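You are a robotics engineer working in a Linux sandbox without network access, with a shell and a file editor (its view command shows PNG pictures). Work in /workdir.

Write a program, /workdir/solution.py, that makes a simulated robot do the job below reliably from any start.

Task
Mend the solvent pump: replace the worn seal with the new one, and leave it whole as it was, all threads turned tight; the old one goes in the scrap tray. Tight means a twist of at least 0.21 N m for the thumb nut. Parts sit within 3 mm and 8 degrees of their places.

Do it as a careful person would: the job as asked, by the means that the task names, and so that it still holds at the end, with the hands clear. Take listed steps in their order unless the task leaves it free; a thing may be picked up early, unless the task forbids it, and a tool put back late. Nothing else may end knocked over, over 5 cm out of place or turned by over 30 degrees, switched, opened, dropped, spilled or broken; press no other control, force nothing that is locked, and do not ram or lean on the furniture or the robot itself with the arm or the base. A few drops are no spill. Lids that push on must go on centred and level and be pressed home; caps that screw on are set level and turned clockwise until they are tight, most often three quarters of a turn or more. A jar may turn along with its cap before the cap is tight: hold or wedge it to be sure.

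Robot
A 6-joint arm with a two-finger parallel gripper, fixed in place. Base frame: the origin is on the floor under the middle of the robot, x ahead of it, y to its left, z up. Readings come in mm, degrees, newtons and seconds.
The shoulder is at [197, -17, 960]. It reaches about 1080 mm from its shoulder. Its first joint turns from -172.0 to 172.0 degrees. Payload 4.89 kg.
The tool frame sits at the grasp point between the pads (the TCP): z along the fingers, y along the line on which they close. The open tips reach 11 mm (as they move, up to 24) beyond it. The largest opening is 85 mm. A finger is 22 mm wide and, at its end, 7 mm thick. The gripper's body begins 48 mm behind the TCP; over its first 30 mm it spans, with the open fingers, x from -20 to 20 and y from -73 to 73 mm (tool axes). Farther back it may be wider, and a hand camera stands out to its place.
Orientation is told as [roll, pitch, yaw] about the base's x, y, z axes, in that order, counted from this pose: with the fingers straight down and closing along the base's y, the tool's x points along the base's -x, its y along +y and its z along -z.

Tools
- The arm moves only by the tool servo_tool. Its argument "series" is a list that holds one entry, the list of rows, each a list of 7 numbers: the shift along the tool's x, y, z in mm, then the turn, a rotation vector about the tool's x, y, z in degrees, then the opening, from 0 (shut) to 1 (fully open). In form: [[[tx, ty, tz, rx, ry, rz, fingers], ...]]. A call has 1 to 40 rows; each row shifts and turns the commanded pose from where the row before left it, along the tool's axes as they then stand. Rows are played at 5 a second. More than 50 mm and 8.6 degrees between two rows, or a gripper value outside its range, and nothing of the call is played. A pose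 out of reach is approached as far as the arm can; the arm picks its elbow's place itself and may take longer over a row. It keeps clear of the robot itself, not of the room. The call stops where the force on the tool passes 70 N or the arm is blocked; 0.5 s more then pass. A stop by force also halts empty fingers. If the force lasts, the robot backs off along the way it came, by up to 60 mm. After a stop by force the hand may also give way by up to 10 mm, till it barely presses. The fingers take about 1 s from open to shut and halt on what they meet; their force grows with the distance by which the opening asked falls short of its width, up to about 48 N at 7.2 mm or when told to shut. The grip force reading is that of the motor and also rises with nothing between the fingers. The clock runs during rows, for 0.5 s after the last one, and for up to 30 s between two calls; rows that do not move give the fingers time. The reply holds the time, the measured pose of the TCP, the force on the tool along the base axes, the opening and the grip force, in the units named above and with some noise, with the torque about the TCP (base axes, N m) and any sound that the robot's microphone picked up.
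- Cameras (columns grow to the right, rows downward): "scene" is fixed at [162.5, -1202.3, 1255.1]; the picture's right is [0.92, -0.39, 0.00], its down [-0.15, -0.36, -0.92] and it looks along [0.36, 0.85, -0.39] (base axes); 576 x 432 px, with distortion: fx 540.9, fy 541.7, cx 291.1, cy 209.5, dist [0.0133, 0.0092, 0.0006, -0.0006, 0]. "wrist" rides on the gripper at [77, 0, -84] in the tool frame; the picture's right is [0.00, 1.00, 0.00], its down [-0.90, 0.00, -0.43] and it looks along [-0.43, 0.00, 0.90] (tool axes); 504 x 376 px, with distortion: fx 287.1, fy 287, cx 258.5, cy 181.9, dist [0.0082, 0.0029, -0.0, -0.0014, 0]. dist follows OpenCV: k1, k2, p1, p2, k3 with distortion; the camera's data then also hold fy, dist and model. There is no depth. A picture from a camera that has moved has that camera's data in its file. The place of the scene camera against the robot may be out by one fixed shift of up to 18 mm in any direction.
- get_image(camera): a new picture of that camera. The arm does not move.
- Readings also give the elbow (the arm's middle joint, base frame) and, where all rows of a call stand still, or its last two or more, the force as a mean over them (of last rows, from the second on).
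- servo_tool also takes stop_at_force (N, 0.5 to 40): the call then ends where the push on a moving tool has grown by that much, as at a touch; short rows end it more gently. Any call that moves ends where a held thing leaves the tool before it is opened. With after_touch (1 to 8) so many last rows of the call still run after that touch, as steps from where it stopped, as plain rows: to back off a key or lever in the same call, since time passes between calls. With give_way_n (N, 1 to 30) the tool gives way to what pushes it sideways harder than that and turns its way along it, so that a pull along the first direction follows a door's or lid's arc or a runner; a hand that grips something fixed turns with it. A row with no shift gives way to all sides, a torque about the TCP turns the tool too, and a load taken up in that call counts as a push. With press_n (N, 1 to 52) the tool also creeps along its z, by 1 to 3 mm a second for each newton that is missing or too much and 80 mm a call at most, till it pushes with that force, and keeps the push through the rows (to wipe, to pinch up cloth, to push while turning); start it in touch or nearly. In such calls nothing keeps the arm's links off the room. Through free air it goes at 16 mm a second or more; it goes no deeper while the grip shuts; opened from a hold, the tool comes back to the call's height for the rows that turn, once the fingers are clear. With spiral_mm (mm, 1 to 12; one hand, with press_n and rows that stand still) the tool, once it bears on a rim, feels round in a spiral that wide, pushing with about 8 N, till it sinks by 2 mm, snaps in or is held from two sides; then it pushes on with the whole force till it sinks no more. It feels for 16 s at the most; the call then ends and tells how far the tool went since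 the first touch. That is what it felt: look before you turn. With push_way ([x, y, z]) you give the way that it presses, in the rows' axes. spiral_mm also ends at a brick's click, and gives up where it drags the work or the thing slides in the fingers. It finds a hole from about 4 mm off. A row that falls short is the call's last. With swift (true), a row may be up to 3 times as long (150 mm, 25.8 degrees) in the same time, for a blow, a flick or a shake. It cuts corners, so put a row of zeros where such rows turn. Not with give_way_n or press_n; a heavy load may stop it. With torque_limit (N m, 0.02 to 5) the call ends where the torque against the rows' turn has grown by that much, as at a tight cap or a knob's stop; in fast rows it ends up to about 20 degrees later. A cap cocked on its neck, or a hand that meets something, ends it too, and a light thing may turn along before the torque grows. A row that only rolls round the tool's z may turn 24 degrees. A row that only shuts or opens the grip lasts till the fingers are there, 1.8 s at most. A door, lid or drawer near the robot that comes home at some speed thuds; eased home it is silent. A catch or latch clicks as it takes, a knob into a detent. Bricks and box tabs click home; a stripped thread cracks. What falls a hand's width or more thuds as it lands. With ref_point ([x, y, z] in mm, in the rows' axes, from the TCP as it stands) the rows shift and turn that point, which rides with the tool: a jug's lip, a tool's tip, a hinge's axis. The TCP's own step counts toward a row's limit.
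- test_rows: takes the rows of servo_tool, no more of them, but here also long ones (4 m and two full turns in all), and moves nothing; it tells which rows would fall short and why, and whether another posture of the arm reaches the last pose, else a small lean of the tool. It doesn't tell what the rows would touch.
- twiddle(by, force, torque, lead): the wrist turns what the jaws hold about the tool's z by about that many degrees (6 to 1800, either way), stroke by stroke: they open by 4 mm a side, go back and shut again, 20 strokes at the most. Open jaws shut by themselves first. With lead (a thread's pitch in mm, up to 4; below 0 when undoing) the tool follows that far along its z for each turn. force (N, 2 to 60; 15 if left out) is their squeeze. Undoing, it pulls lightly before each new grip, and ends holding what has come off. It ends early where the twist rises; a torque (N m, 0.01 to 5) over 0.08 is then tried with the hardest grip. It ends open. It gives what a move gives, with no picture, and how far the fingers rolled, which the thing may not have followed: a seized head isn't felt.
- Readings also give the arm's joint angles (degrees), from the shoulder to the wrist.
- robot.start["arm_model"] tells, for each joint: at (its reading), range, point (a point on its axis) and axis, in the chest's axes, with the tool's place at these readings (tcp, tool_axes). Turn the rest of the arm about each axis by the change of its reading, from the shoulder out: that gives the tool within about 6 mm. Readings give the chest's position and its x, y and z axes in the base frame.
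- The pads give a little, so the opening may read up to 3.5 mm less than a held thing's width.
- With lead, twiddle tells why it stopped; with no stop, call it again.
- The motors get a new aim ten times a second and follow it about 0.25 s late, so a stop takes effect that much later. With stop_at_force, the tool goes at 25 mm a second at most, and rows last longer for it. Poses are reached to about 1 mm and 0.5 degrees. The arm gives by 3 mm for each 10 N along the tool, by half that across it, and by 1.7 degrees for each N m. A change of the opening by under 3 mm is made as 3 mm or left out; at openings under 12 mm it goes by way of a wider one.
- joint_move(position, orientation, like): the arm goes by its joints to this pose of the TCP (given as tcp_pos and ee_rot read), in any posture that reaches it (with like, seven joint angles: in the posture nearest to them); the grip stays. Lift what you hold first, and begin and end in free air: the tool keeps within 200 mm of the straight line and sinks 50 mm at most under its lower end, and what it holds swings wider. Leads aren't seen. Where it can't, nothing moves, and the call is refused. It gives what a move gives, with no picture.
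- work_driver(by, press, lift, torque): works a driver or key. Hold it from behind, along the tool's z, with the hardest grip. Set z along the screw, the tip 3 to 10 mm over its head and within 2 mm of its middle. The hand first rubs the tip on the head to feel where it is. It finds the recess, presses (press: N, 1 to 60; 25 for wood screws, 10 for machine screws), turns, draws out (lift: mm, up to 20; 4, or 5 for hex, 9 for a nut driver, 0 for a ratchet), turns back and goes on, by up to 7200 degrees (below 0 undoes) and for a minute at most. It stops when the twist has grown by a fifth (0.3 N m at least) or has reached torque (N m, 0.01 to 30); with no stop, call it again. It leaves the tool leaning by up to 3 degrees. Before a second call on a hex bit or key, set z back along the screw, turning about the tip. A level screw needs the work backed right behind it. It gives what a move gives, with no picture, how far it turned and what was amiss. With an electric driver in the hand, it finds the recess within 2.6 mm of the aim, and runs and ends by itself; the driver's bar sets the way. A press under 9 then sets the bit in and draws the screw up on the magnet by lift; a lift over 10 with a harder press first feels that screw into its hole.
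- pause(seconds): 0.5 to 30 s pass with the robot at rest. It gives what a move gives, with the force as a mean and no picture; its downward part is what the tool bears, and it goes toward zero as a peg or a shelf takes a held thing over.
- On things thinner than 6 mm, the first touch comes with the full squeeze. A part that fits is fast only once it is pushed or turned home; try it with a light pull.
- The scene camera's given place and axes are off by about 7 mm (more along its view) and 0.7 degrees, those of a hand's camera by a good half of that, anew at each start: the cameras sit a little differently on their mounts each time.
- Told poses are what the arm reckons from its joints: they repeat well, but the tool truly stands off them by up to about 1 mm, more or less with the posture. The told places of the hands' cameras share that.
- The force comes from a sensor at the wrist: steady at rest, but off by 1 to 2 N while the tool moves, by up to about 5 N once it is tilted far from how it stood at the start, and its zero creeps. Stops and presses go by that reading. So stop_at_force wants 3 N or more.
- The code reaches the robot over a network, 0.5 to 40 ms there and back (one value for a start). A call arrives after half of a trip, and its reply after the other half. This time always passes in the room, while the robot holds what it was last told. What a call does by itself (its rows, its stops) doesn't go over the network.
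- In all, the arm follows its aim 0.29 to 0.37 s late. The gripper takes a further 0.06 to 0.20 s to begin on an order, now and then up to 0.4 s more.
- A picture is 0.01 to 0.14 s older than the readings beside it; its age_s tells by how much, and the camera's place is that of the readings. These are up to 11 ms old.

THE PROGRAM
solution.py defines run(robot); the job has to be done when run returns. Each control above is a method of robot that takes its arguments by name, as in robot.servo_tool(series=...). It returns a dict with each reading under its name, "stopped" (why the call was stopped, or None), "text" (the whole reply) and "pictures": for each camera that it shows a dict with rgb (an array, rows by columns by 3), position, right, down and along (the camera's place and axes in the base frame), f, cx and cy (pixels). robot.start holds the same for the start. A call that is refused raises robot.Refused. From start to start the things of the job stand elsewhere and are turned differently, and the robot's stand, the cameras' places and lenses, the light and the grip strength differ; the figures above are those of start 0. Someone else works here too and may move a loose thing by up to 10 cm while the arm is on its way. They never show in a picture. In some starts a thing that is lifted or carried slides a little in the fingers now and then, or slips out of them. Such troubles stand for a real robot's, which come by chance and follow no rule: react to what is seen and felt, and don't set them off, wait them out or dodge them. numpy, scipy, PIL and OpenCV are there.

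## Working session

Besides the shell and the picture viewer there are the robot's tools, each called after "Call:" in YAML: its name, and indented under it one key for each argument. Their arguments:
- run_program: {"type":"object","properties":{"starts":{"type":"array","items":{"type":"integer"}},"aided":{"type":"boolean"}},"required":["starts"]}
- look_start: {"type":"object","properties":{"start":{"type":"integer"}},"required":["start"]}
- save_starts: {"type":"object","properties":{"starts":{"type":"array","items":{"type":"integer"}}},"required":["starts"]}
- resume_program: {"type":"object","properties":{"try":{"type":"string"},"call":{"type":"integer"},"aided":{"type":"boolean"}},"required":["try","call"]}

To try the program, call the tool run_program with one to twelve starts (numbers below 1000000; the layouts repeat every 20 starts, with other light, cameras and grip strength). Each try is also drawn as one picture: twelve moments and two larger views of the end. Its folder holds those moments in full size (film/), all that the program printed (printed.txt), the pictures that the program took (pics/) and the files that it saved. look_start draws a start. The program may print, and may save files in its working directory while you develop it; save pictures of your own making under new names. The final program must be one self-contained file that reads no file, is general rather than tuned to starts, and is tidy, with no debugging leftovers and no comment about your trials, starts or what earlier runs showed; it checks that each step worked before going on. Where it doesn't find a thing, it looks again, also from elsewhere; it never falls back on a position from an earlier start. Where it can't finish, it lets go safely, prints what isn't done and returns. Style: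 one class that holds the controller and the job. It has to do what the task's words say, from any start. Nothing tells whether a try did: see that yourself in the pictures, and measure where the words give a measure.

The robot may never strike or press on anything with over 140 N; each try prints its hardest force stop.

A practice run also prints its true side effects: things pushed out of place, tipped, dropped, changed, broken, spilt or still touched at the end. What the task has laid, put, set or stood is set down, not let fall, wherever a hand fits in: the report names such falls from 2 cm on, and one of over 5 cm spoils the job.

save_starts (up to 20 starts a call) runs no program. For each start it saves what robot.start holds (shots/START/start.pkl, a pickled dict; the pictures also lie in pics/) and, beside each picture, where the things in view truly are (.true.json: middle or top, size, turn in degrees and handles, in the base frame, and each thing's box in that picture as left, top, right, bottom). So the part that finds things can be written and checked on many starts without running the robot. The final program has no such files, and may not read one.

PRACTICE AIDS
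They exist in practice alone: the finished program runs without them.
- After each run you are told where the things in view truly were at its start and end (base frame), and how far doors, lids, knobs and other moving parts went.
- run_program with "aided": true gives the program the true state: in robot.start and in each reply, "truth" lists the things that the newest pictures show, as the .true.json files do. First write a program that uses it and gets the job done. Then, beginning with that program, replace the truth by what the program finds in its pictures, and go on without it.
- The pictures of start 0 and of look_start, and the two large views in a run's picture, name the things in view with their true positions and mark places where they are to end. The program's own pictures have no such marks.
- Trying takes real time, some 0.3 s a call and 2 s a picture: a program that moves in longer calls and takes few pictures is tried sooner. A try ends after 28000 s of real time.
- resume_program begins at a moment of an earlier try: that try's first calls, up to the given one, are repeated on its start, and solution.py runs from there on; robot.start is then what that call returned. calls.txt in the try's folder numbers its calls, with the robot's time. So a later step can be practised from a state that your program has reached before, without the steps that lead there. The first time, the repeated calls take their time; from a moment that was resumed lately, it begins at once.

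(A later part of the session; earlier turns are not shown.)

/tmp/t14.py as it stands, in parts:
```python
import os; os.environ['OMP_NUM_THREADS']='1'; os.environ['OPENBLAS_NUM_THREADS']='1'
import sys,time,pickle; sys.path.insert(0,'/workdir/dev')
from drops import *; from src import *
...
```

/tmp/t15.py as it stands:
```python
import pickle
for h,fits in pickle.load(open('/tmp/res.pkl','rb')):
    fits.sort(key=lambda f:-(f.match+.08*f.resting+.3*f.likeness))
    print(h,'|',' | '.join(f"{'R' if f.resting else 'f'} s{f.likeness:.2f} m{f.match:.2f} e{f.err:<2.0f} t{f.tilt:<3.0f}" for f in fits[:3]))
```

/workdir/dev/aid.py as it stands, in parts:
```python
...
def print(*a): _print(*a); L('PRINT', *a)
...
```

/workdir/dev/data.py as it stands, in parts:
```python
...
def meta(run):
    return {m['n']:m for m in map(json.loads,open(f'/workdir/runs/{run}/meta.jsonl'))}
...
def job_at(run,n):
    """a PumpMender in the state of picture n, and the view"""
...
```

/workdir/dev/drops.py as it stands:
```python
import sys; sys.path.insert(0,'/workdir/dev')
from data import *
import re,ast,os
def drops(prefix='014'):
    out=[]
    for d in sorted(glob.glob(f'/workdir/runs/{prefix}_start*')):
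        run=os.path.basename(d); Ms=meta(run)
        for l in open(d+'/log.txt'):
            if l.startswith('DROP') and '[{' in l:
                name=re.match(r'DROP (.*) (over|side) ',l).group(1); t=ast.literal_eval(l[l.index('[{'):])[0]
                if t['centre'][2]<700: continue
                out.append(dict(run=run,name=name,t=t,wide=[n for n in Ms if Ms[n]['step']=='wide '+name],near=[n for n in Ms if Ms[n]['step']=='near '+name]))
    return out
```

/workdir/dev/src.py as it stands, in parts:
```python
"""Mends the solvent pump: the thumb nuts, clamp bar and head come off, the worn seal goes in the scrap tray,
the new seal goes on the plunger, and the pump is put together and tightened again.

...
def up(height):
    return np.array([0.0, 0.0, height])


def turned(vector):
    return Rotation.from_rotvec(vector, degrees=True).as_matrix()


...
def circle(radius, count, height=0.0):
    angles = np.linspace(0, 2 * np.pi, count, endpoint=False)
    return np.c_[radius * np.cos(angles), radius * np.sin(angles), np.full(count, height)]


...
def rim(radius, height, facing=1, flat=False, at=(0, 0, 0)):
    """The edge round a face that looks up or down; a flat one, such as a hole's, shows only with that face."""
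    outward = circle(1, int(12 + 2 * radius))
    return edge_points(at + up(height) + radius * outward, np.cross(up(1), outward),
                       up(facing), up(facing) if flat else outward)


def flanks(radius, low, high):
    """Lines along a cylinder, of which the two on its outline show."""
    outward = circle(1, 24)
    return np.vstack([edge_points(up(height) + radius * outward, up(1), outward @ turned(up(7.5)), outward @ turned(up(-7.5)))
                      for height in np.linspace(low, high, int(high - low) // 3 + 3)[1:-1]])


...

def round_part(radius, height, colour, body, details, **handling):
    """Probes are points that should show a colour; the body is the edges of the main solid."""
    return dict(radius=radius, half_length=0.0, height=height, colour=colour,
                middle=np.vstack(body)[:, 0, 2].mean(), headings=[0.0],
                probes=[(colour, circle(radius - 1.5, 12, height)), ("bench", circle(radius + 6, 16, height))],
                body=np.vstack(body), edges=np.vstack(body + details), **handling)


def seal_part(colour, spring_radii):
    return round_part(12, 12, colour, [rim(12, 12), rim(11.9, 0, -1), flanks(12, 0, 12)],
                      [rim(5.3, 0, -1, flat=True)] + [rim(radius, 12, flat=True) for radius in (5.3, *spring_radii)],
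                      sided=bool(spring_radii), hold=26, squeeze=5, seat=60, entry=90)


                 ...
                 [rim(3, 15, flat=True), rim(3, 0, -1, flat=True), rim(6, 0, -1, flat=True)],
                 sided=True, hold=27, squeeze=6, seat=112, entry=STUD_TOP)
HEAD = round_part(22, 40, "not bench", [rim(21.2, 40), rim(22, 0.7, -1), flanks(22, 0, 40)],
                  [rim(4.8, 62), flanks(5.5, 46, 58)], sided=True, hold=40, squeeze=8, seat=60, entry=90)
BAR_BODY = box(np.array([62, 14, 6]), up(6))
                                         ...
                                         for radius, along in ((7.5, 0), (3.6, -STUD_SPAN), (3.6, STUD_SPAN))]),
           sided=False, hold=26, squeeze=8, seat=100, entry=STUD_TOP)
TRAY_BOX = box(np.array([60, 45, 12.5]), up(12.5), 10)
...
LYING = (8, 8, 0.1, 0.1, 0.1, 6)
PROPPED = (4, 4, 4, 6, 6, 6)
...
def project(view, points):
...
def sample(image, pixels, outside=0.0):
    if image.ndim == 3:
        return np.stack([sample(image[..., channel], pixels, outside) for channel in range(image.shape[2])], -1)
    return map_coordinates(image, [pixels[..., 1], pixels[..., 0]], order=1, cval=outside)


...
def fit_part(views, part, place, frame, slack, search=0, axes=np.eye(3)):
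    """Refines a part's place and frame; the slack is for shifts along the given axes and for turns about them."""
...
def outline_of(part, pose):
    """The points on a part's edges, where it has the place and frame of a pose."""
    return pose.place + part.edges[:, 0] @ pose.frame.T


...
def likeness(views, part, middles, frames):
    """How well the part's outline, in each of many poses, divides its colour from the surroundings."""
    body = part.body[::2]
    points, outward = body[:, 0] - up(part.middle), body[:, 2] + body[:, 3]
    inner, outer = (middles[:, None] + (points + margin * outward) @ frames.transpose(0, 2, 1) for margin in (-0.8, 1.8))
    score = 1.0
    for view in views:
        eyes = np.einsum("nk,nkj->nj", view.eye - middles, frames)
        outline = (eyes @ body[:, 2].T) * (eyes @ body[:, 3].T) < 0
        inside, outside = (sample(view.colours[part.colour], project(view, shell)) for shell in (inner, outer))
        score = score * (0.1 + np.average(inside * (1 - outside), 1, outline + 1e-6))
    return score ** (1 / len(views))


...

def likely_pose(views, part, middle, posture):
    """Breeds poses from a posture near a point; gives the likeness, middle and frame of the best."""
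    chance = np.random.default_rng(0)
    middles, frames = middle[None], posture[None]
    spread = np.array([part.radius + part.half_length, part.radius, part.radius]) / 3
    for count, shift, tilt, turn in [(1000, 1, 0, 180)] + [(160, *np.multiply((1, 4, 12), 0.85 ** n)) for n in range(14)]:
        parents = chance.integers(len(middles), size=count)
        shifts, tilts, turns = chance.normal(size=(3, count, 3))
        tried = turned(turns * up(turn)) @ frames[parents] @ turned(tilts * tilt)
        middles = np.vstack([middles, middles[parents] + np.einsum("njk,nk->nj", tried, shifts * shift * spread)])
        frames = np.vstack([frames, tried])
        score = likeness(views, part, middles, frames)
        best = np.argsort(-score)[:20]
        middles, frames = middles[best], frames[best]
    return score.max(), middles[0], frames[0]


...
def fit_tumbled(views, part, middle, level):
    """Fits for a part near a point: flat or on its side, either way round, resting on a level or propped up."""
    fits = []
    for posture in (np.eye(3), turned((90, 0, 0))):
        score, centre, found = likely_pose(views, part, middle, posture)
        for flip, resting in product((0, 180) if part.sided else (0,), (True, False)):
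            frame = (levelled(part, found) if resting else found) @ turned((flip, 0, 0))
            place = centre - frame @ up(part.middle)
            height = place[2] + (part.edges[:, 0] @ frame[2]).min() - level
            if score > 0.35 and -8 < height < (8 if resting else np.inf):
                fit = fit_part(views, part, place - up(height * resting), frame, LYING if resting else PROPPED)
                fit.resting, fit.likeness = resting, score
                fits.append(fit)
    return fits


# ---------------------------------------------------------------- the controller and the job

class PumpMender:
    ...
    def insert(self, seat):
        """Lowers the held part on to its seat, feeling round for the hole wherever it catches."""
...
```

View /tmp/a.png

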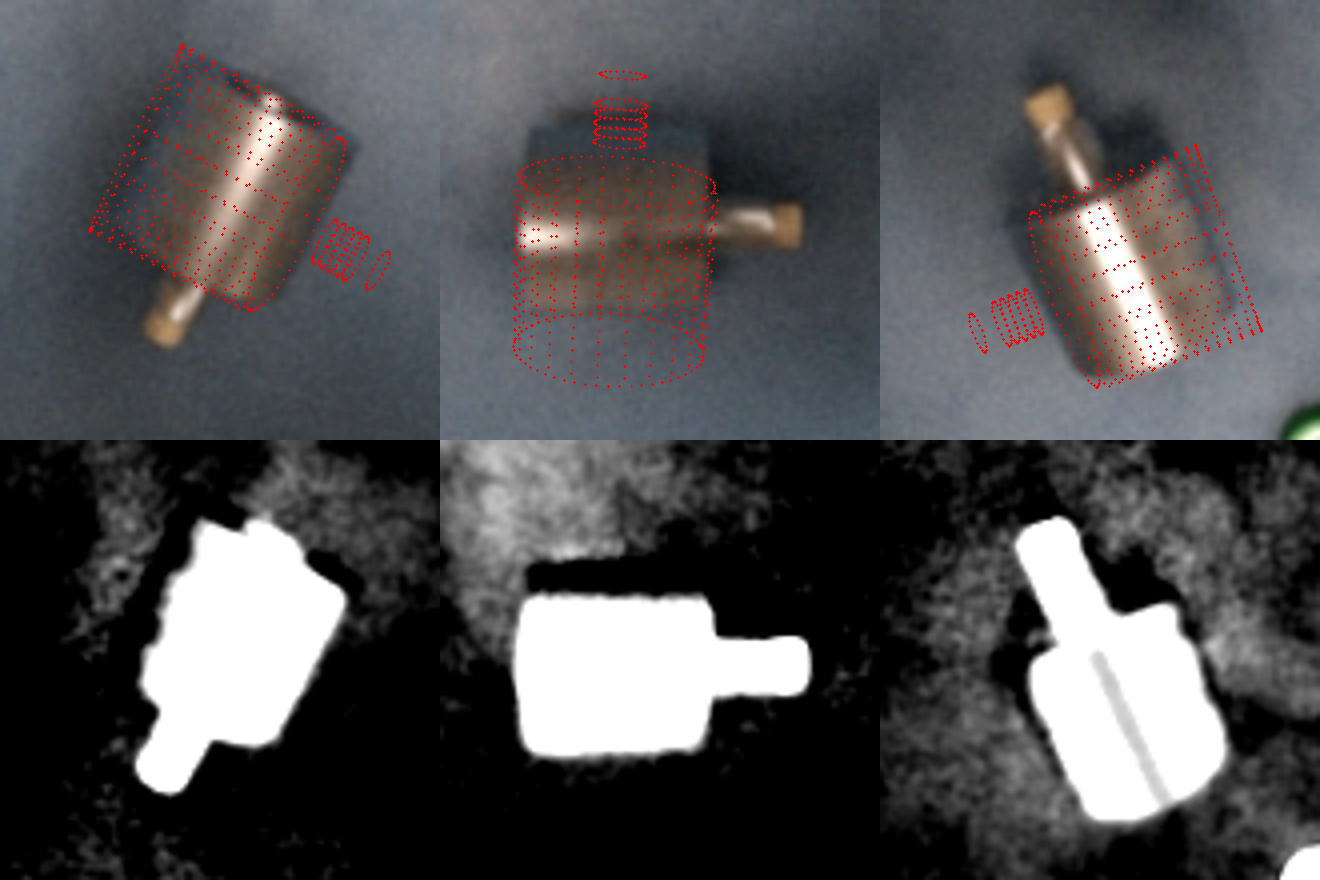

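```bash
cd /workdir && python - <<'E'
s=open('dev/src.py').read()
def rep(a,b):
    global s
    assert s.count(a)==1,(s.count(a),a)
    s=s.replace(a,b)
rep('''def round_part(radius, height, colour, body, details, **handling):
    """Probes are points that should show a colour; the body is the edges of the main solid."""
    return dict(radius=radius, half_length=0.0, height=height, colour=colour,
                middle=np.vstack(body)[:, 0, 2].mean(), headings=[0.0],
''','''def round_part(radius, height, colour, body, details, **handling):
    """Probes are points that should show a colour; the body is those edges that make the outline."""
    return dict(radius=radius, half_length=0.0, height=height, colour=colour, headings=[0.0],
''')
rep("sided=bool(spring_radii), hold=26","sided=bool(spring_radii), core=1.0, middle=6, hold=26")
rep("sided=True, hold=27","sided=True, core=1.0, middle=10, hold=27")
rep('''[rim(21.2, 40), rim(22, 0.7, -1), flanks(22, 0, 40)],
                  [rim(4.8, 62), flanks(5.5, 46, 58)], sided=True, hold=40,''','''[rim(21.2, 40), rim(22, 0.7, -1), flanks(22, 0, 40), rim(4.8, 62), flanks(5.5, 46, 58)],
                  [], sided=True, core=0.72, middle=20, hold=40,''')
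rep("sided=False, hold=26","sided=False, core=1.0, hold=26")
rep('''    inner, outer = (middles[:, None] + (points + margin * outward) @ frames.transpose(0, 2, 1) for margin in (-0.8, 1.8))
''','''    inner, outer = (middles[:, None] + shell @ frames.transpose(0, 2, 1)
                    for shell in (points * (part.core, part.core, 1) - 0.8 * outward, points + 1.8 * outward))
''')
rep('''                fit.resting, fit.likeness = resting, score
                fits.append(fit)
    return fits''','''                fit.resting, fit.likeness = resting, score
                fits.append(fit)
    return [fit for fit in fits if outline_of(part, fit)[:, 2].min() > level - 2.5]''')
open('dev/src.py','w').write(s)
E
python /tmp/t14.py 014 near wide; python /tmp/t15.py | grep -E "head|t180|wide"
cat > /tmp/t18.py <<'E'
import sys; sys.path.insert(0,'/workdir/dev')
from data import *; from src import *
import matplotlib; matplotlib.use('Agg'); import matplotlib.pyplot as plt
fig,ax=plt.subplots(2,3,figsize=(15,8))
for d in sorted(glob.glob('/workdir/runs/013_start*')):
    run=os.path.basename(d) if 0 else d.split('/')[-1]; Ms=meta(run)
    for n,M in Ms.items():
        if M['step']!='put_on new seal' or M['held']: continue
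        T=[t for t in M['truth'] if t['name']=='new seal' and t['centre'][2]<750]
        if not T: continue
        m,v,_=job_at(run,n); c=np.array(T[0]['centre'],float); c[2]=m.origin[2]
        f=fit_part([v],m.new_seal,c,np.eye(3),LYING,3)
        rs=np.arange(0,16,.25); prof=np.array([sample(v.rgb,project(v,f.place+circle(r,40,12))).mean(0) for r in rs])
        k=int(M['tcp'][2]<900); ax[k,0].plot(rs,prof[:,1]); ax[k,1].plot(rs[1:]-.125,np.linalg.norm(np.diff(prof,axis=0),axis=1)); ax[k,2].plot(rs,(prof[:,1]-np.maximum(prof[:,0],prof[:,2]))/(prof.sum(1)+15))
        print(run,k,round(f.match,2))
plt.savefig('/tmp/a.png',dpi=80)
E
python /tmp/t18.py | paste - - - -
```

```text
40 thumb nut z7   t0   near d1   2s | R s1.09 m0.93 e1  t0   | f s1.09 m0.91 e1  t1   | R s1.09 m0.53 e1  t180
40 thumb nut z7   t0   wide d58  3s | R s0.69 m1.00 e1  t0   | f s0.69 m0.99 e2  t7   | f s0.69 m0.64 e7  t174
40 thumb nut z7   t0   wide d33  4s | R s1.02 m0.97 e1  t0   | R s1.03 m0.96 e1  t0   | f s1.02 m0.96 e2  t6  
40 clamp bar z6   t0   wide d187 1s | R s0.69 m0.75 e1  t0   | R s0.63 m0.75 e1  t0   | f s0.69 m0.76 e0  t1  
40 pump head z31  t0   near d0   3s | R s0.80 m0.28 e14 t90  | R s0.80 m0.28 e14 t90  | f s1.04 m0.28 e12 t6  
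40 pump head z31  t0   wide d7   4s | R s0.79 m0.31 e13 t90  | R s0.79 m0.29 e15 t90  | f s1.00 m0.26 e14 t9  
40 worn seal z6   t0   wide d81  2s | R s0.83 m0.98 e1  t0   | f s0.83 m0.98 e1  t5   | R s0.90 m0.40 e237 t0  
40 new seal  z11  t90  wide d114 3s | R s0.89 m0.90 e2  t90  | R s0.89 m0.88 e2  t90  | f s0.81 m0.91 e3  t91 
41 thumb nut z7   t0   wide d59  2s | R s0.53 m0.96 e2  t0   | f s0.53 m0.94 e3  t4   | f s0.53 m0.62 e7  t177
41 thumb nut z15  t127 wide d176 3s | R s0.49 m0.99 e104 t0   | f s0.49 m0.99 e105 t2   | f s0.49 m0.65 e104 t178
41 worn seal z6   t0   wide d89  2s | R s0.67 m0.79 e1  t0   | f s0.67 m0.74 e1  t11  | R s0.78 m0.41 e6  t90 
42 thumb nut z7   t180 near d1   3s | R s1.10 m0.75 e1  t180 | R s1.09 m0.75 e1  t180 | R s1.09 m0.66 e1  t0  
42 thumb nut z7   t180 wide d112 3s | R s1.02 m0.81 e2  t0   | R s1.02 m0.80 e2  t0   | R s1.02 m0.74 e1  t180
42 clamp bar z6   t0   wide d38  1s | R s0.71 m0.99 e1  t0   | R s0.60 m0.99 e1  t0   | f s0.71 m0.99 e1  t1  
44 thumb nut z7   t0   wide d46  3s | R s0.68 m0.95 e1  t0   | f s0.68 m0.91 e2  t4   | f s0.58 m0.92 e2  t3  
44 clamp bar z23  t16  wide d99  2s | R s0.48 m0.46 e17 t0   | R s0.44 m0.43 e17 t0   | f s0.48 m0.49 e16 t4  
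44 pump head z22  t90  near d0   2s | f s0.84 m0.52 e21 t89  | f s0.84 m0.40 e8  t96  | f s0.83 m0.34 e9  t96 
44 pump head z22  t90  wide d38  4s | f s0.89 m0.38 e22 t91  | f s0.89 m0.33 e6  t96  | R s0.83 m0.16 e14 t180
44 worn seal z6   t180 near d0   2s | R s0.79 m0.88 e0  t0   | R s0.78 m0.86 e0  t0   | f s0.79 m0.89 e1  t6  
44 worn seal z6   t180 wide d144 1s | R s0.38 m0.69 e1  t0   | R s0.38 m0.43 e7  t90  | f s0.38 m0.46 e5  t100
45 thumb nut z7   t180 near d0   3s | R s1.10 m0.66 e1  t180 | R s1.10 m0.65 e1  t180 | f s1.10 m0.72 e1  t174
45 thumb nut z7   t180 wide d102 3s | R s0.63 m0.73 e1  t180 | R s0.56 m0.73 e1  t180 | f s0.56 m0.77 e1  t176
45 pump head z31  t0   near d0   3s | f s0.81 m0.26 e13 t6   | R s0.81 m0.10 e0  t180 | f s0.76 m0.16 e12 t77 
45 pump head z31  t0   wide d27  3s | f s0.81 m0.28 e16 t7   | f s0.69 m0.25 e13 t85  | R s0.81 m0.13 e2  t180
45 worn seal z11  t90  wide d179 2s | R s0.43 m0.57 e2  t90  | R s0.83 m0.44 e254 t0   | f s0.43 m0.64 e2  t93 
45 new seal  z11  t90  wide d111 3s | R s1.08 m0.84 e2  t90  | R s1.08 m0.84 e2  t90  | f s1.08 m0.85 e1  t91 
46 thumb nut z18  t90  wide d2   3s | f s0.77 m0.94 e6  t92  | f s0.77 m0.88 e1  t89  | R s0.67 m0.51 e12 t0  
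46 thumb nut z7   t0   wide d17  3s | R s1.04 m1.00 e1  t0   | R s1.03 m0.99 e1  t0   | f s1.03 m1.00 e0  t1  
46 clamp bar z6   t0   wide d72  2s | R s0.83 m0.99 e0  t0   | R s0.82 m0.99 e0  t0   | f s0.83 m0.99 e1  t1  
46 pump head z31  t0   near d1   4s | f s0.83 m0.37 e12 t7   | f s0.83 m0.35 e13 t7   | R s0.83 m0.14 e1  t180
46 pump head z31  t0   wide d39  3s | f s0.58 m0.36 e15 t7   | f s0.54 m0.30 e16 t91  | f s0.54 m0.30 e10 t91 
47 thumb nut z122 t23  wide d15  3s | f s1.09 m0.90 e60 t1   | f s0.92 m0.65 e2  t8   | f s1.09 m0.49 e60 t173
47 thumb nut z7   t0   wide d77  2s | R s1.06 m0.99 e1  t0   | f s1.06 m1.00 e3  t1   | f s1.06 m0.63 e8  t180
50 clamp bar z6   t0   wide d34  1s | R s0.53 m0.97 e1  t0   | R s0.56 m0.96 e1  t0   | f s0.53 m0.98 e1  t2  
50 worn seal z6   t180 near d1   2s | R s0.65 m0.88 e1  t0   | R s0.64 m0.86 e1  t0   | f s0.65 m0.88 e2  t5  
50 worn seal z6   t180 wide d180 2s | R s0.55 m0.73 e0  t0   | R s0.56 m0.44 e7  t90  | f s0.55 m0.52 e2  t21 
52 thumb nut z11  t0   wide d121 3s | R s0.57 m0.47 e7  t90  | f s0.56 m0.46 e10 t2   | R s0.57 m0.37 e4  t90 
52 clamp bar z66  t0   wide d2   1s | f s0.63 m0.86 e1  t2   | f s0.61 m0.86 e1  t3   | f s0.52 m0.54 e10 t96 
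55 worn seal z6   t0   wide d53  2s | R s0.59 m0.84 e1  t0   | f s0.59 m0.82 e2  t11  | R s0.63 m0.40 e6  t90 
55 new seal  z11  t90  wide d150 3s | R s0.48 m0.68 e2  t90  | R s0.48 m0.68 e2  t90  | R s0.48 m0.61 e2  t90 
57 new seal  z6   t0   near d1   3s | R s0.92 m0.51 e1  t180 | R s0.92 m0.50 e0  t0   | R s0.93 m0.49 e1  t0  
57 new seal  z6   t0   wide d117 3s | R s0.98 m0.73 e1  t180 | R s0.98 m0.71 e1  t180 | f s0.98 m0.72 e1  t174Traceback (most recent call last):
  File "/tmp/t18.py", line 3, in <module>
    import matplotlib; matplotlib.use('Agg'); import matplotlib.pyplot as plt
    ^^^^^^^^^^^^^^^^^
ModuleNotFoundError: No module named 'matplotlib'
```

View /tmp/a.png

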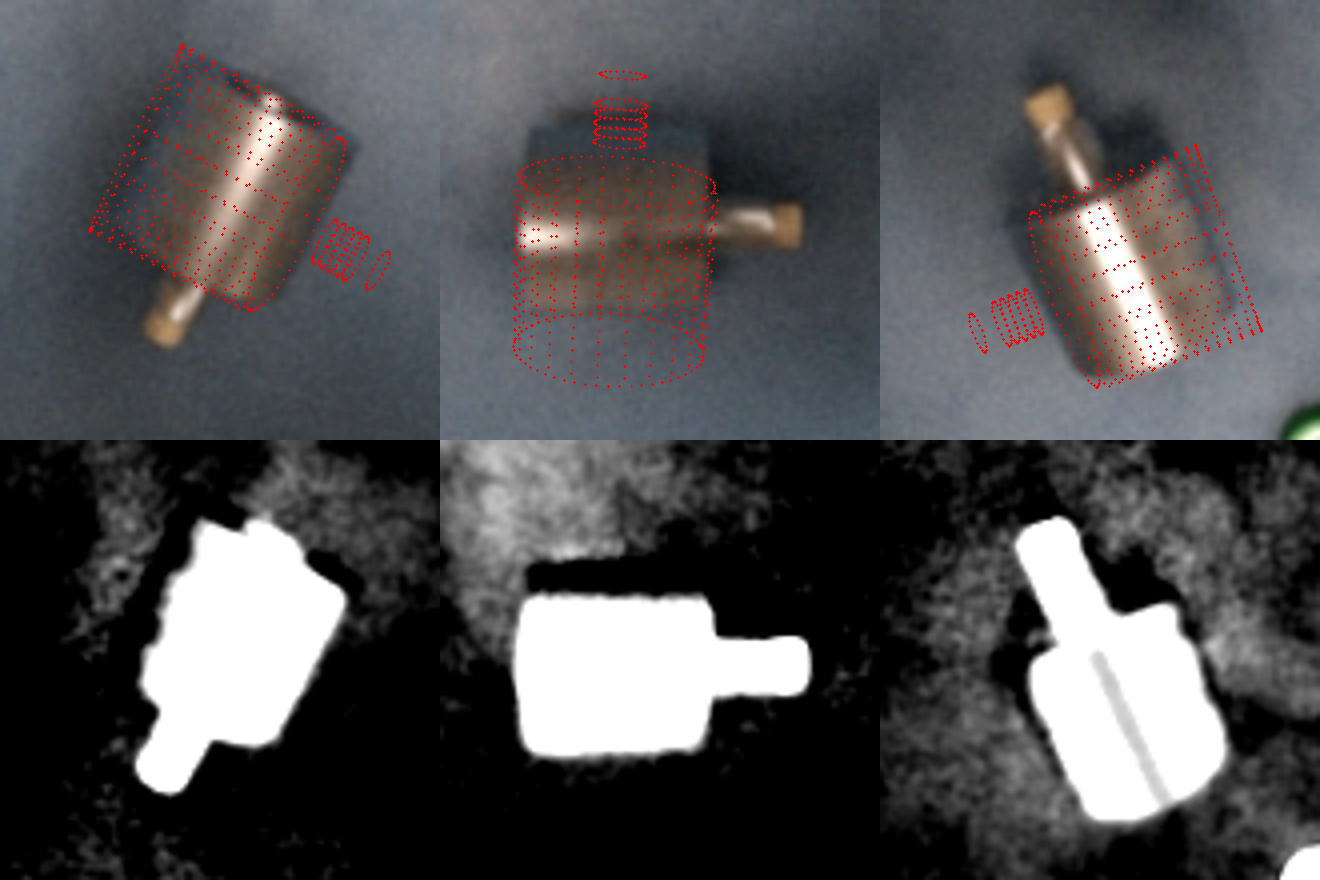

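```bash
cd /workdir && python - <<'E'
s=open('dev/src.py').read()
def between(a,b,new):
    global s
    i=s.index(a); j=s.index(b,i); s=s[:i]+new+s[j:]
between("def likely_pose","# ---------------------------------------------------------------- the controller",'''def likely_pose(views, part, middle, frame, resting):
    """Breeds poses from one, level with it if the part is resting; gives the likeness, middle and frame of the best."""
    chance = np.random.default_rng(0)
    middles, frames = middle[None], frame[None]
    spread = np.array([part.radius + part.half_length, part.radius, part.radius]) / 3
    for count, scale, turn in [(1000, 1.0, 180)] + [(160, 0.85 ** n, 12 * 0.85 ** n) for n in range(14)]:
        parents = chance.integers(len(middles), size=count)
        shifts, tilts, turns = chance.normal(size=(3, count, 3))
        tried = turned(turns * up(turn)) @ frames[parents] @ turned(tilts * scale * (0 if resting else 10))
        shifts = np.einsum("njk,nk->nj", tried, shifts * scale * spread) * (1, 1, not resting)
        middles, frames = np.vstack([middles, middles[parents] + shifts]), np.vstack([frames, tried])
        score = likeness(views, part, middles, frames)
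        best = np.argsort(-score)[:20]
        middles, frames = middles[best], frames[best]
    return score.max(), middles[0], frames[0]


def fit_tumbled(views, part, near, level):
    """Fits for a part near a point: flat or on its side, either way round, resting on a level or propped up."""
    def on_level_at(middle, frame):
        return np.r_[middle[:2], level - ((part.edges[:, 0] - up(part.middle)) @ frame[2]).min()]

    fits = []
    for posture, resting in product((np.eye(3), turned((90, 0, 0))), (True, False)):
        score, middle, found = likely_pose(views, part, on_level_at(near, posture) if resting else near, posture, resting)
        for flip in (0, 180)[:1 + part.sided] if score > 0.35 else ():
            frame = found @ turned((flip, 0, 0))
            place = (on_level_at(middle, frame) if resting else middle) - frame @ up(part.middle)
            fit = fit_part(views, part, place, frame, LYING if resting else PROPPED, 3)
            fit.resting, fit.likeness = resting, score
            fits.append(fit)
    return [fit for fit in fits if outline_of(part, fit)[:, 2].min() > level - 2.5]


''')
open('dev/src.py','w').write(s)
E
python /tmp/t14.py 014 near wide; python /tmp/t15.py | awk '{ e=$0; sub(/.*\| [Rf] s/,"",e) } 1' | grep -E "head|t180|t127|t16|t23|new seal|z11|z18|z66" | cut -c1-130
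cat > /tmp/t18.py <<'E'
import sys; sys.path.insert(0,'/workdir/dev')
from data import *; from src import *
np.set_printoptions(linewidth=200,suppress=True,precision=2)
for d in sorted(glob.glob('/workdir/runs/013_start*')):
    run=d.split('/')[-1]; Ms=meta(run)
    for n,M in Ms.items():
        if M['step']!='put_on new seal' or M['held']: continue
        T=[t for t in M['truth'] if t['name']=='new seal' and t['centre'][2]<750]
        if not T: continue
        m,v,_=job_at(run,n); c=np.array(T[0]['centre'],float); c[2]=m.origin[2]
        f=fit_part([v],m.new_seal,c,np.eye(3),LYING,3)
        rs=np.arange(3,15,.1); prof=np.array([sample(v.rgb,project(v,f.place+circle(r,40,12))).mean(0) for r in rs])
        g=np.linalg.norm(np.diff(prof,axis=0),axis=1); g=np.convolve(g,np.ones(5)/5,'same'); pk=[round(rs[i]+.05,1) for i in range(1,len(g)-1) if g[i]>=g[i-1] and g[i]>g[i+1]]
        gr=(prof[:,1]-np.maximum(prof[:,0],prof[:,2]))/(prof.sum(1)+15)
        print(run,int(M['tcp'][2]-740),round(f.match,2),np.array(pk),'green',gr[[30,56,80]],'lum',prof.sum(1)[[30,56,80]].round())
E
python /tmp/t18.py
```

```text
40 thumb nut z7   t0   near d1   5s | R s1.05 m0.93 e1  t0   | f s1.10 m0.80 e2  t10  | f s1.10 m0.70 e4  t23 
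40 pump head z31  t0   near d0   6s | R s0.89 m0.90 e1  t0   | f s1.02 m0.63 e1  t6   | R s0.61 m0.24 e13 t90 
40 pump head z31  t0   wide d7   9s | R s0.88 m0.91 e1  t0   | f s1.01 m0.52 e4  t14  | R s0.61 m0.25 e13 t90 
40 new seal  z11  t90  near d1   5s | f s0.86 m0.89 e1  t89  | f s0.86 m0.86 e2  t92  | R s0.80 m0.79 e2  t90 
40 new seal  z11  t90  wide d114 6s | R s0.79 m0.94 e2  t90  | R s0.78 m0.93 e2  t90  | R s0.79 m0.93 e2  t90 
41 thumb nut z7   t0   wide d59  3s | R s0.51 m0.96 e2  t0   | f s0.52 m0.67 e3  t32  | R s0.51 m0.51 e1  t180
41 thumb nut z15  t127 near d1   2s | f s0.98 m0.76 e5  t53  | f s0.98 m0.76 e2  t128 | R s0.58 m0.61 e4  t90 
41 thumb nut z15  t127 wide d176 5s | R s0.49 m0.99 e104 t0   | f s0.50 m0.71 e106 t19  | R s0.49 m0.43 e104 t180
42 thumb nut z7   t180 near d1   4s | R s1.08 m0.75 e1  t180 | R s1.08 m0.75 e1  t180 | R s1.08 m0.66 e1  t0  
42 thumb nut z7   t180 wide d112 5s | R s0.96 m0.84 e2  t0   | R s0.95 m0.82 e2  t0   | f s0.94 m0.84 e163 t2  
44 clamp bar z23  t16  near d0   2s | R s0.46 m0.44 e18 t0   | R s0.46 m0.42 e18 t0   | R s0.48 m0.25 e10 t90 
44 clamp bar z23  t16  wide d99  3s | f s0.49 m0.66 e5  t14  | R s0.41 m0.48 e17 t0   | R s0.40 m0.47 e17 t0  
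44 pump head z22  t90  near d0   6s | R s0.74 m0.65 e1  t90  | R s0.74 m0.64 e1  t90  | R s0.74 m0.52 e21 t90 
44 pump head z22  t90  wide d38  9s | R s0.76 m0.55 e1  t90  | R s0.76 m0.45 e21 t90  | f s0.90 m0.48 e3  t92 
44 worn seal z6   t180 near d0   3s | R s0.73 m0.88 e0  t0   | R s0.73 m0.88 e0  t0   | R s0.72 m0.86 e0  t0  
44 worn seal z6   t180 wide d144 2s | R s0.36 m0.36 e7  t90  | R s0.36 m0.35 e7  t90  | R s0.48 m0.29 e138 t90 
45 thumb nut z7   t180 near d0   3s | R s1.05 m0.66 e1  t180 | R s1.05 m0.66 e1  t180 | f s1.10 m0.70 e1  t174
45 thumb nut z7   t180 wide d102 4s | R s0.57 m0.73 e1  t180 | R s0.57 m0.72 e1  t180 | R s0.57 m0.62 e2  t0  
45 pump head z31  t0   near d0   5s | R s0.61 m0.92 e1  t0   | R s0.61 m0.92 e1  t0   | R s0.56 m0.25 e14 t90 
45 pump head z31  t0   wide d27  8s | R s0.65 m0.91 e1  t0   | R s0.56 m0.30 e15 t90  | R s0.56 m0.29 e14 t90 
45 worn seal z11  t90  near d1   3s | R s0.79 m0.84 e1  t90  | R s0.79 m0.84 e1  t90  | f s0.85 m0.84 e1  t90 
45 worn seal z11  t90  wide d179 3s | R s0.37 m0.58 e2  t90  | f s0.43 m0.64 e2  t94  | R s0.80 m0.42 e254 t0  
45 new seal  z11  t90  near d1   3s | R s0.97 m0.93 e1  t90  | R s0.97 m0.93 e1  t90  | R s0.97 m0.87 e1  t90 
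45 new seal  z11  t90  wide d111 5s | R s1.04 m0.84 e2  t90  | R s1.04 m0.84 e2  t90  | R s1.04 m0.84 e2  t90 
46 thumb nut z18  t90  near d1   2s | R s0.56 m0.78 e4  t90  | R s0.56 m0.73 e7  t90  | R s0.60 m0.52 e11 t180
46 thumb nut z18  t90  wide d2   5s | f s0.80 m0.86 e2  t94  | f s0.80 m0.72 e3  t76  | R s0.56 m0.70 e4  t90 
46 thumb nut z7   t0   wide d17  5s | R s1.00 m0.99 e1  t0   | R s1.00 m0.99 e1  t0   | f s1.08 m0.85 e2  t16 
46 pump head z31  t0   near d1   8s | R s0.67 m0.93 e1  t0   | R s0.67 m0.93 e1  t0   | R s0.67 m0.93 e1  t0  
46 pump head z31  t0   wide d39  8s | R s0.52 m0.96 e1  t0   | R s0.46 m0.35 e14 t90  | R s0.46 m0.30 e14 t90 
47 thumb nut z122 t23  near d1   3s | f s0.99 m0.90 e1  t23  | f s0.98 m0.91 e1  t22  | f s0.99 m0.54 e5  t158
47 thumb nut z122 t23  wide d15  4s | f s1.09 m0.93 e60 t1   | f s0.94 m0.91 e1  t21  | f s0.94 m0.70 e1  t31 
47 thumb nut z7   t0   near d1   2s | R s0.90 m0.99 e1  t0   | f s0.93 m0.87 e3  t10  | f s0.94 m0.71 e5  t23 
50 worn seal z6   t180 near d1   2s | R s0.55 m0.86 e1  t0   | R s0.55 m0.86 e1  t0   | R s0.59 m0.38 e6  t90 
50 worn seal z6   t180 wide d180 3s | R s0.53 m0.74 e0  t0   | R s0.56 m0.41 e7  t90  | R s0.45 m0.33 e353 t0  
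52 thumb nut z11  t0   near d1   5s | R s0.48 m0.65 e3  t0   | R s0.47 m0.64 e3  t0   | f s0.62 m0.59 e6  t27 
52 thumb nut z11  t0   wide d121 4s | R s0.46 m0.74 e3  t0   | f s0.56 m0.51 e11 t28  | R s0.51 m0.43 e7  t90 
52 clamp bar z66  t0   near d0   1s | f s0.60 m0.80 e1  t1   | f s0.51 m0.41 e11 t18  | f s0.60 m0.34 e2  t122
52 clamp bar z66  t0   wide d2   2s | f s0.65 m0.78 e1  t8   | f s0.63 m0.43 e1  t36  | f s0.67 m0.42 e6  t127
55 new seal  z11  t90  near d1   4s | R s1.02 m0.90 e2  t90  | R s1.02 m0.90 e2  t90  | R s1.02 m0.90 e2  t90 
55 new seal  z11  t90  wide d150 3s | R s0.48 m0.68 e2  t90  | R s0.48 m0.68 e2  t90  | R s0.48 m0.61 e2  t90 
57 new seal  z6   t0   near d1   4s | R s0.85 m0.50 e1  t180 | R s0.85 m0.50 e1  t180 | R s0.85 m0.49 e1  t0  
57 new seal  z6   t0   wide d117 3s | R s0.88 m0.71 e1  t180 | R s0.89 m0.69 e1  t180 | f s0.97 m0.66 e1  t170
013_start12 195 0.66 [ 5.4 10.1 11.9 13.9] green [0.17 0.06 0.17] lum [309. 435. 357.]
013_start12 73 0.91 [ 5.3  7.4  9.8 12.1 14.7] green [0.23 0.   0.24] lum [272. 371. 313.]
013_start13 195 0.6 [ 3.2  6.6 10.1 11.6 14.4] green [0.13 0.03 0.13] lum [288. 512. 350.]
013_start13 73 0.88 [ 5.6  7.4  9.9 12.  14.7] green [ 0.21 -0.01  0.19] lum [206. 414. 266.]
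013_start14 194 0.48 [ 6.3 10.1 14.5] green [0.12 0.02 0.12] lum [213. 367. 244.]
013_start14 264 0.57 [ 6.5 10.6] green [0.04 0.02 0.04] lum [418. 667. 465.]
013_start14 72 0.88 [ 5.6  9.9 12.1 14.4 14.7] green [0.23 0.   0.23] lum [167. 237. 199.]
013_start15 194 0.48 [ 6.2 10.9 14.7] green [0.1  0.04 0.11] lum [270. 405. 300.]
013_start15 71 0.89 [ 5.4  7.1 10.  12.2 14.7] green [0.22 0.01 0.21] lum [134. 239. 168.]
013_start16 196 0.62 [ 6.2 10.1 14.3] green [0.17 0.04 0.15] lum [139. 247. 192.]
013_start16 73 0.9 [ 5.3  7.3  9.9 12.1 14.7] green [ 0.24 -0.    0.24] lum [150. 227. 171.]
013_start17 195 0.62 [ 6.  10.  11.7 14.5] green [0.16 0.03 0.15] lum [159. 291. 202.]
013_start17 73 0.91 [ 5.4  7.4  9.9 12.1 14.7] green [0.25 0.01 0.24] lum [134. 220. 161.]
013_start17 195 0.69 [ 5.6 10.  11.9] green [0.17 0.05 0.15] lum [140. 228. 179.]
013_start17 73 0.88 [ 7.4  9.9 12.  14.7] green [ 0.21 -0.01  0.19] lum [137. 371. 192.]
013_start18 198 0.51 [ 6.2 10.3] green [0.13 0.04 0.12] lum [229. 369. 272.]
013_start18 266 0.61 [ 6.4 10.9] green [0.04 0.02 0.05] lum [456. 647. 495.]
013_start18 339 0.61 [ 5.4 11.5] green [0.14 0.08 0.11] lum [299. 404. 350.]
013_start18 74 0.87 [ 5.5  9.9 12.1 14.7] green [0.23 0.03 0.22] lum [216. 276. 259.]
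013_start18 196 0.44 [ 6.4 10.6] green [0.05 0.02 0.06] lum [496. 707. 545.]
013_start18 266 0.69 [ 5.9 10.9 14.7] green [0.06 0.04 0.07] lum [425. 610. 461.]
013_start18 74 0.81 [ 5.4  9.8 12.1 14.7] green [0.24 0.04 0.2 ] lum [165. 226. 218.]
013_start19 194 0.55 [ 3.2  7.  10.  14.4] green [0.14 0.03 0.13] lum [259. 524. 323.]
013_start19 73 0.91 [ 5.4  7.2  9.9 12. ] green [0.24 0.01 0.22] lum [220. 319. 270.]
013_start2 194 0.58 [ 3.2  6.8 10. ] green [0.15 0.05 0.12] lum [233. 455. 309.]
013_start2 72 0.95 [ 5.5  7.3  9.9 12.1] green [0.2  0.02 0.18] lum [244. 502. 292.]
013_start24 195 0.55 [ 5.9 10.  11.6 14.4] green [0.14 0.03 0.14] lum [198. 355. 242.]
013_start24 73 0.87 [ 7.3  9.9 12.1 14.7] green [ 0.15 -0.02  0.13] lum [173. 574. 229.]
013_start24 196 0.51 [ 6.2 10.1 14.5] green [0.13 0.03 0.13] lum [198. 368. 246.]
013_start24 73 0.88 [ 7.3  9.9 12.1 14.7] green [ 0.15 -0.02  0.13] lum [171. 559. 223.]
013_start24 195 0.52 [ 6.2 10.1 14.5] green [0.13 0.03 0.13] lum [194. 358. 239.]
013_start24 73 0.91 [ 7.4  9.9 12.1 14.5 14.7] green [ 0.16 -0.02  0.13] lum [172. 550. 216.]
013_start24 195 0.5 [ 6.2 10.1 11.4 14.5] green [0.13 0.03 0.13] lum [211. 385. 256.]
013_start24 73 0.88 [ 7.4  9.9 12.1 14.7] green [ 0.16 -0.02  0.13] lum [154. 509. 199.]
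013_start24 195 0.5 [ 6.4 10.1 14.5] green [0.13 0.03 0.13] lum [209. 387. 256.]
013_start24 73 0.89 [ 7.3  9.8 12.  14.7] green [ 0.15 -0.02  0.13] lum [185. 603. 238.]
013_start24 196 0.51 [ 5.8 10.  14.3] green [0.13 0.03 0.13] lum [210. 380. 249.]
013_start24 73 0.91 [ 7.3  9.9 12.  14.7] green [ 0.16 -0.02  0.14] lum [175. 551. 216.]
013_start3 195 0.49 [ 6.2 10.2 14.4] green [0.14 0.05 0.15] lum [171. 290. 191.]
013_start3 77 0.91 [ 3.9  7.3 10.  12.1] green [0.19 0.   0.17] lum [266. 751. 328.]
013_start3 195 0.58 [ 5.6 11.8 14.7] green [0.15 0.09 0.13] lum [275. 375. 326.]
013_start3 73 0.8 [ 5.3  7.2  9.9 12.2] green [0.24 0.03 0.22] lum [168. 244. 201.]
013_start9 194 0.6 [ 6.  10.2] green [0.16 0.05 0.13] lum [179. 313. 237.]
013_start9 72 0.89 [ 5.8  7.2  9.9 12.1] green [0.2  0.01 0.18] lum [217. 433. 254.]
```

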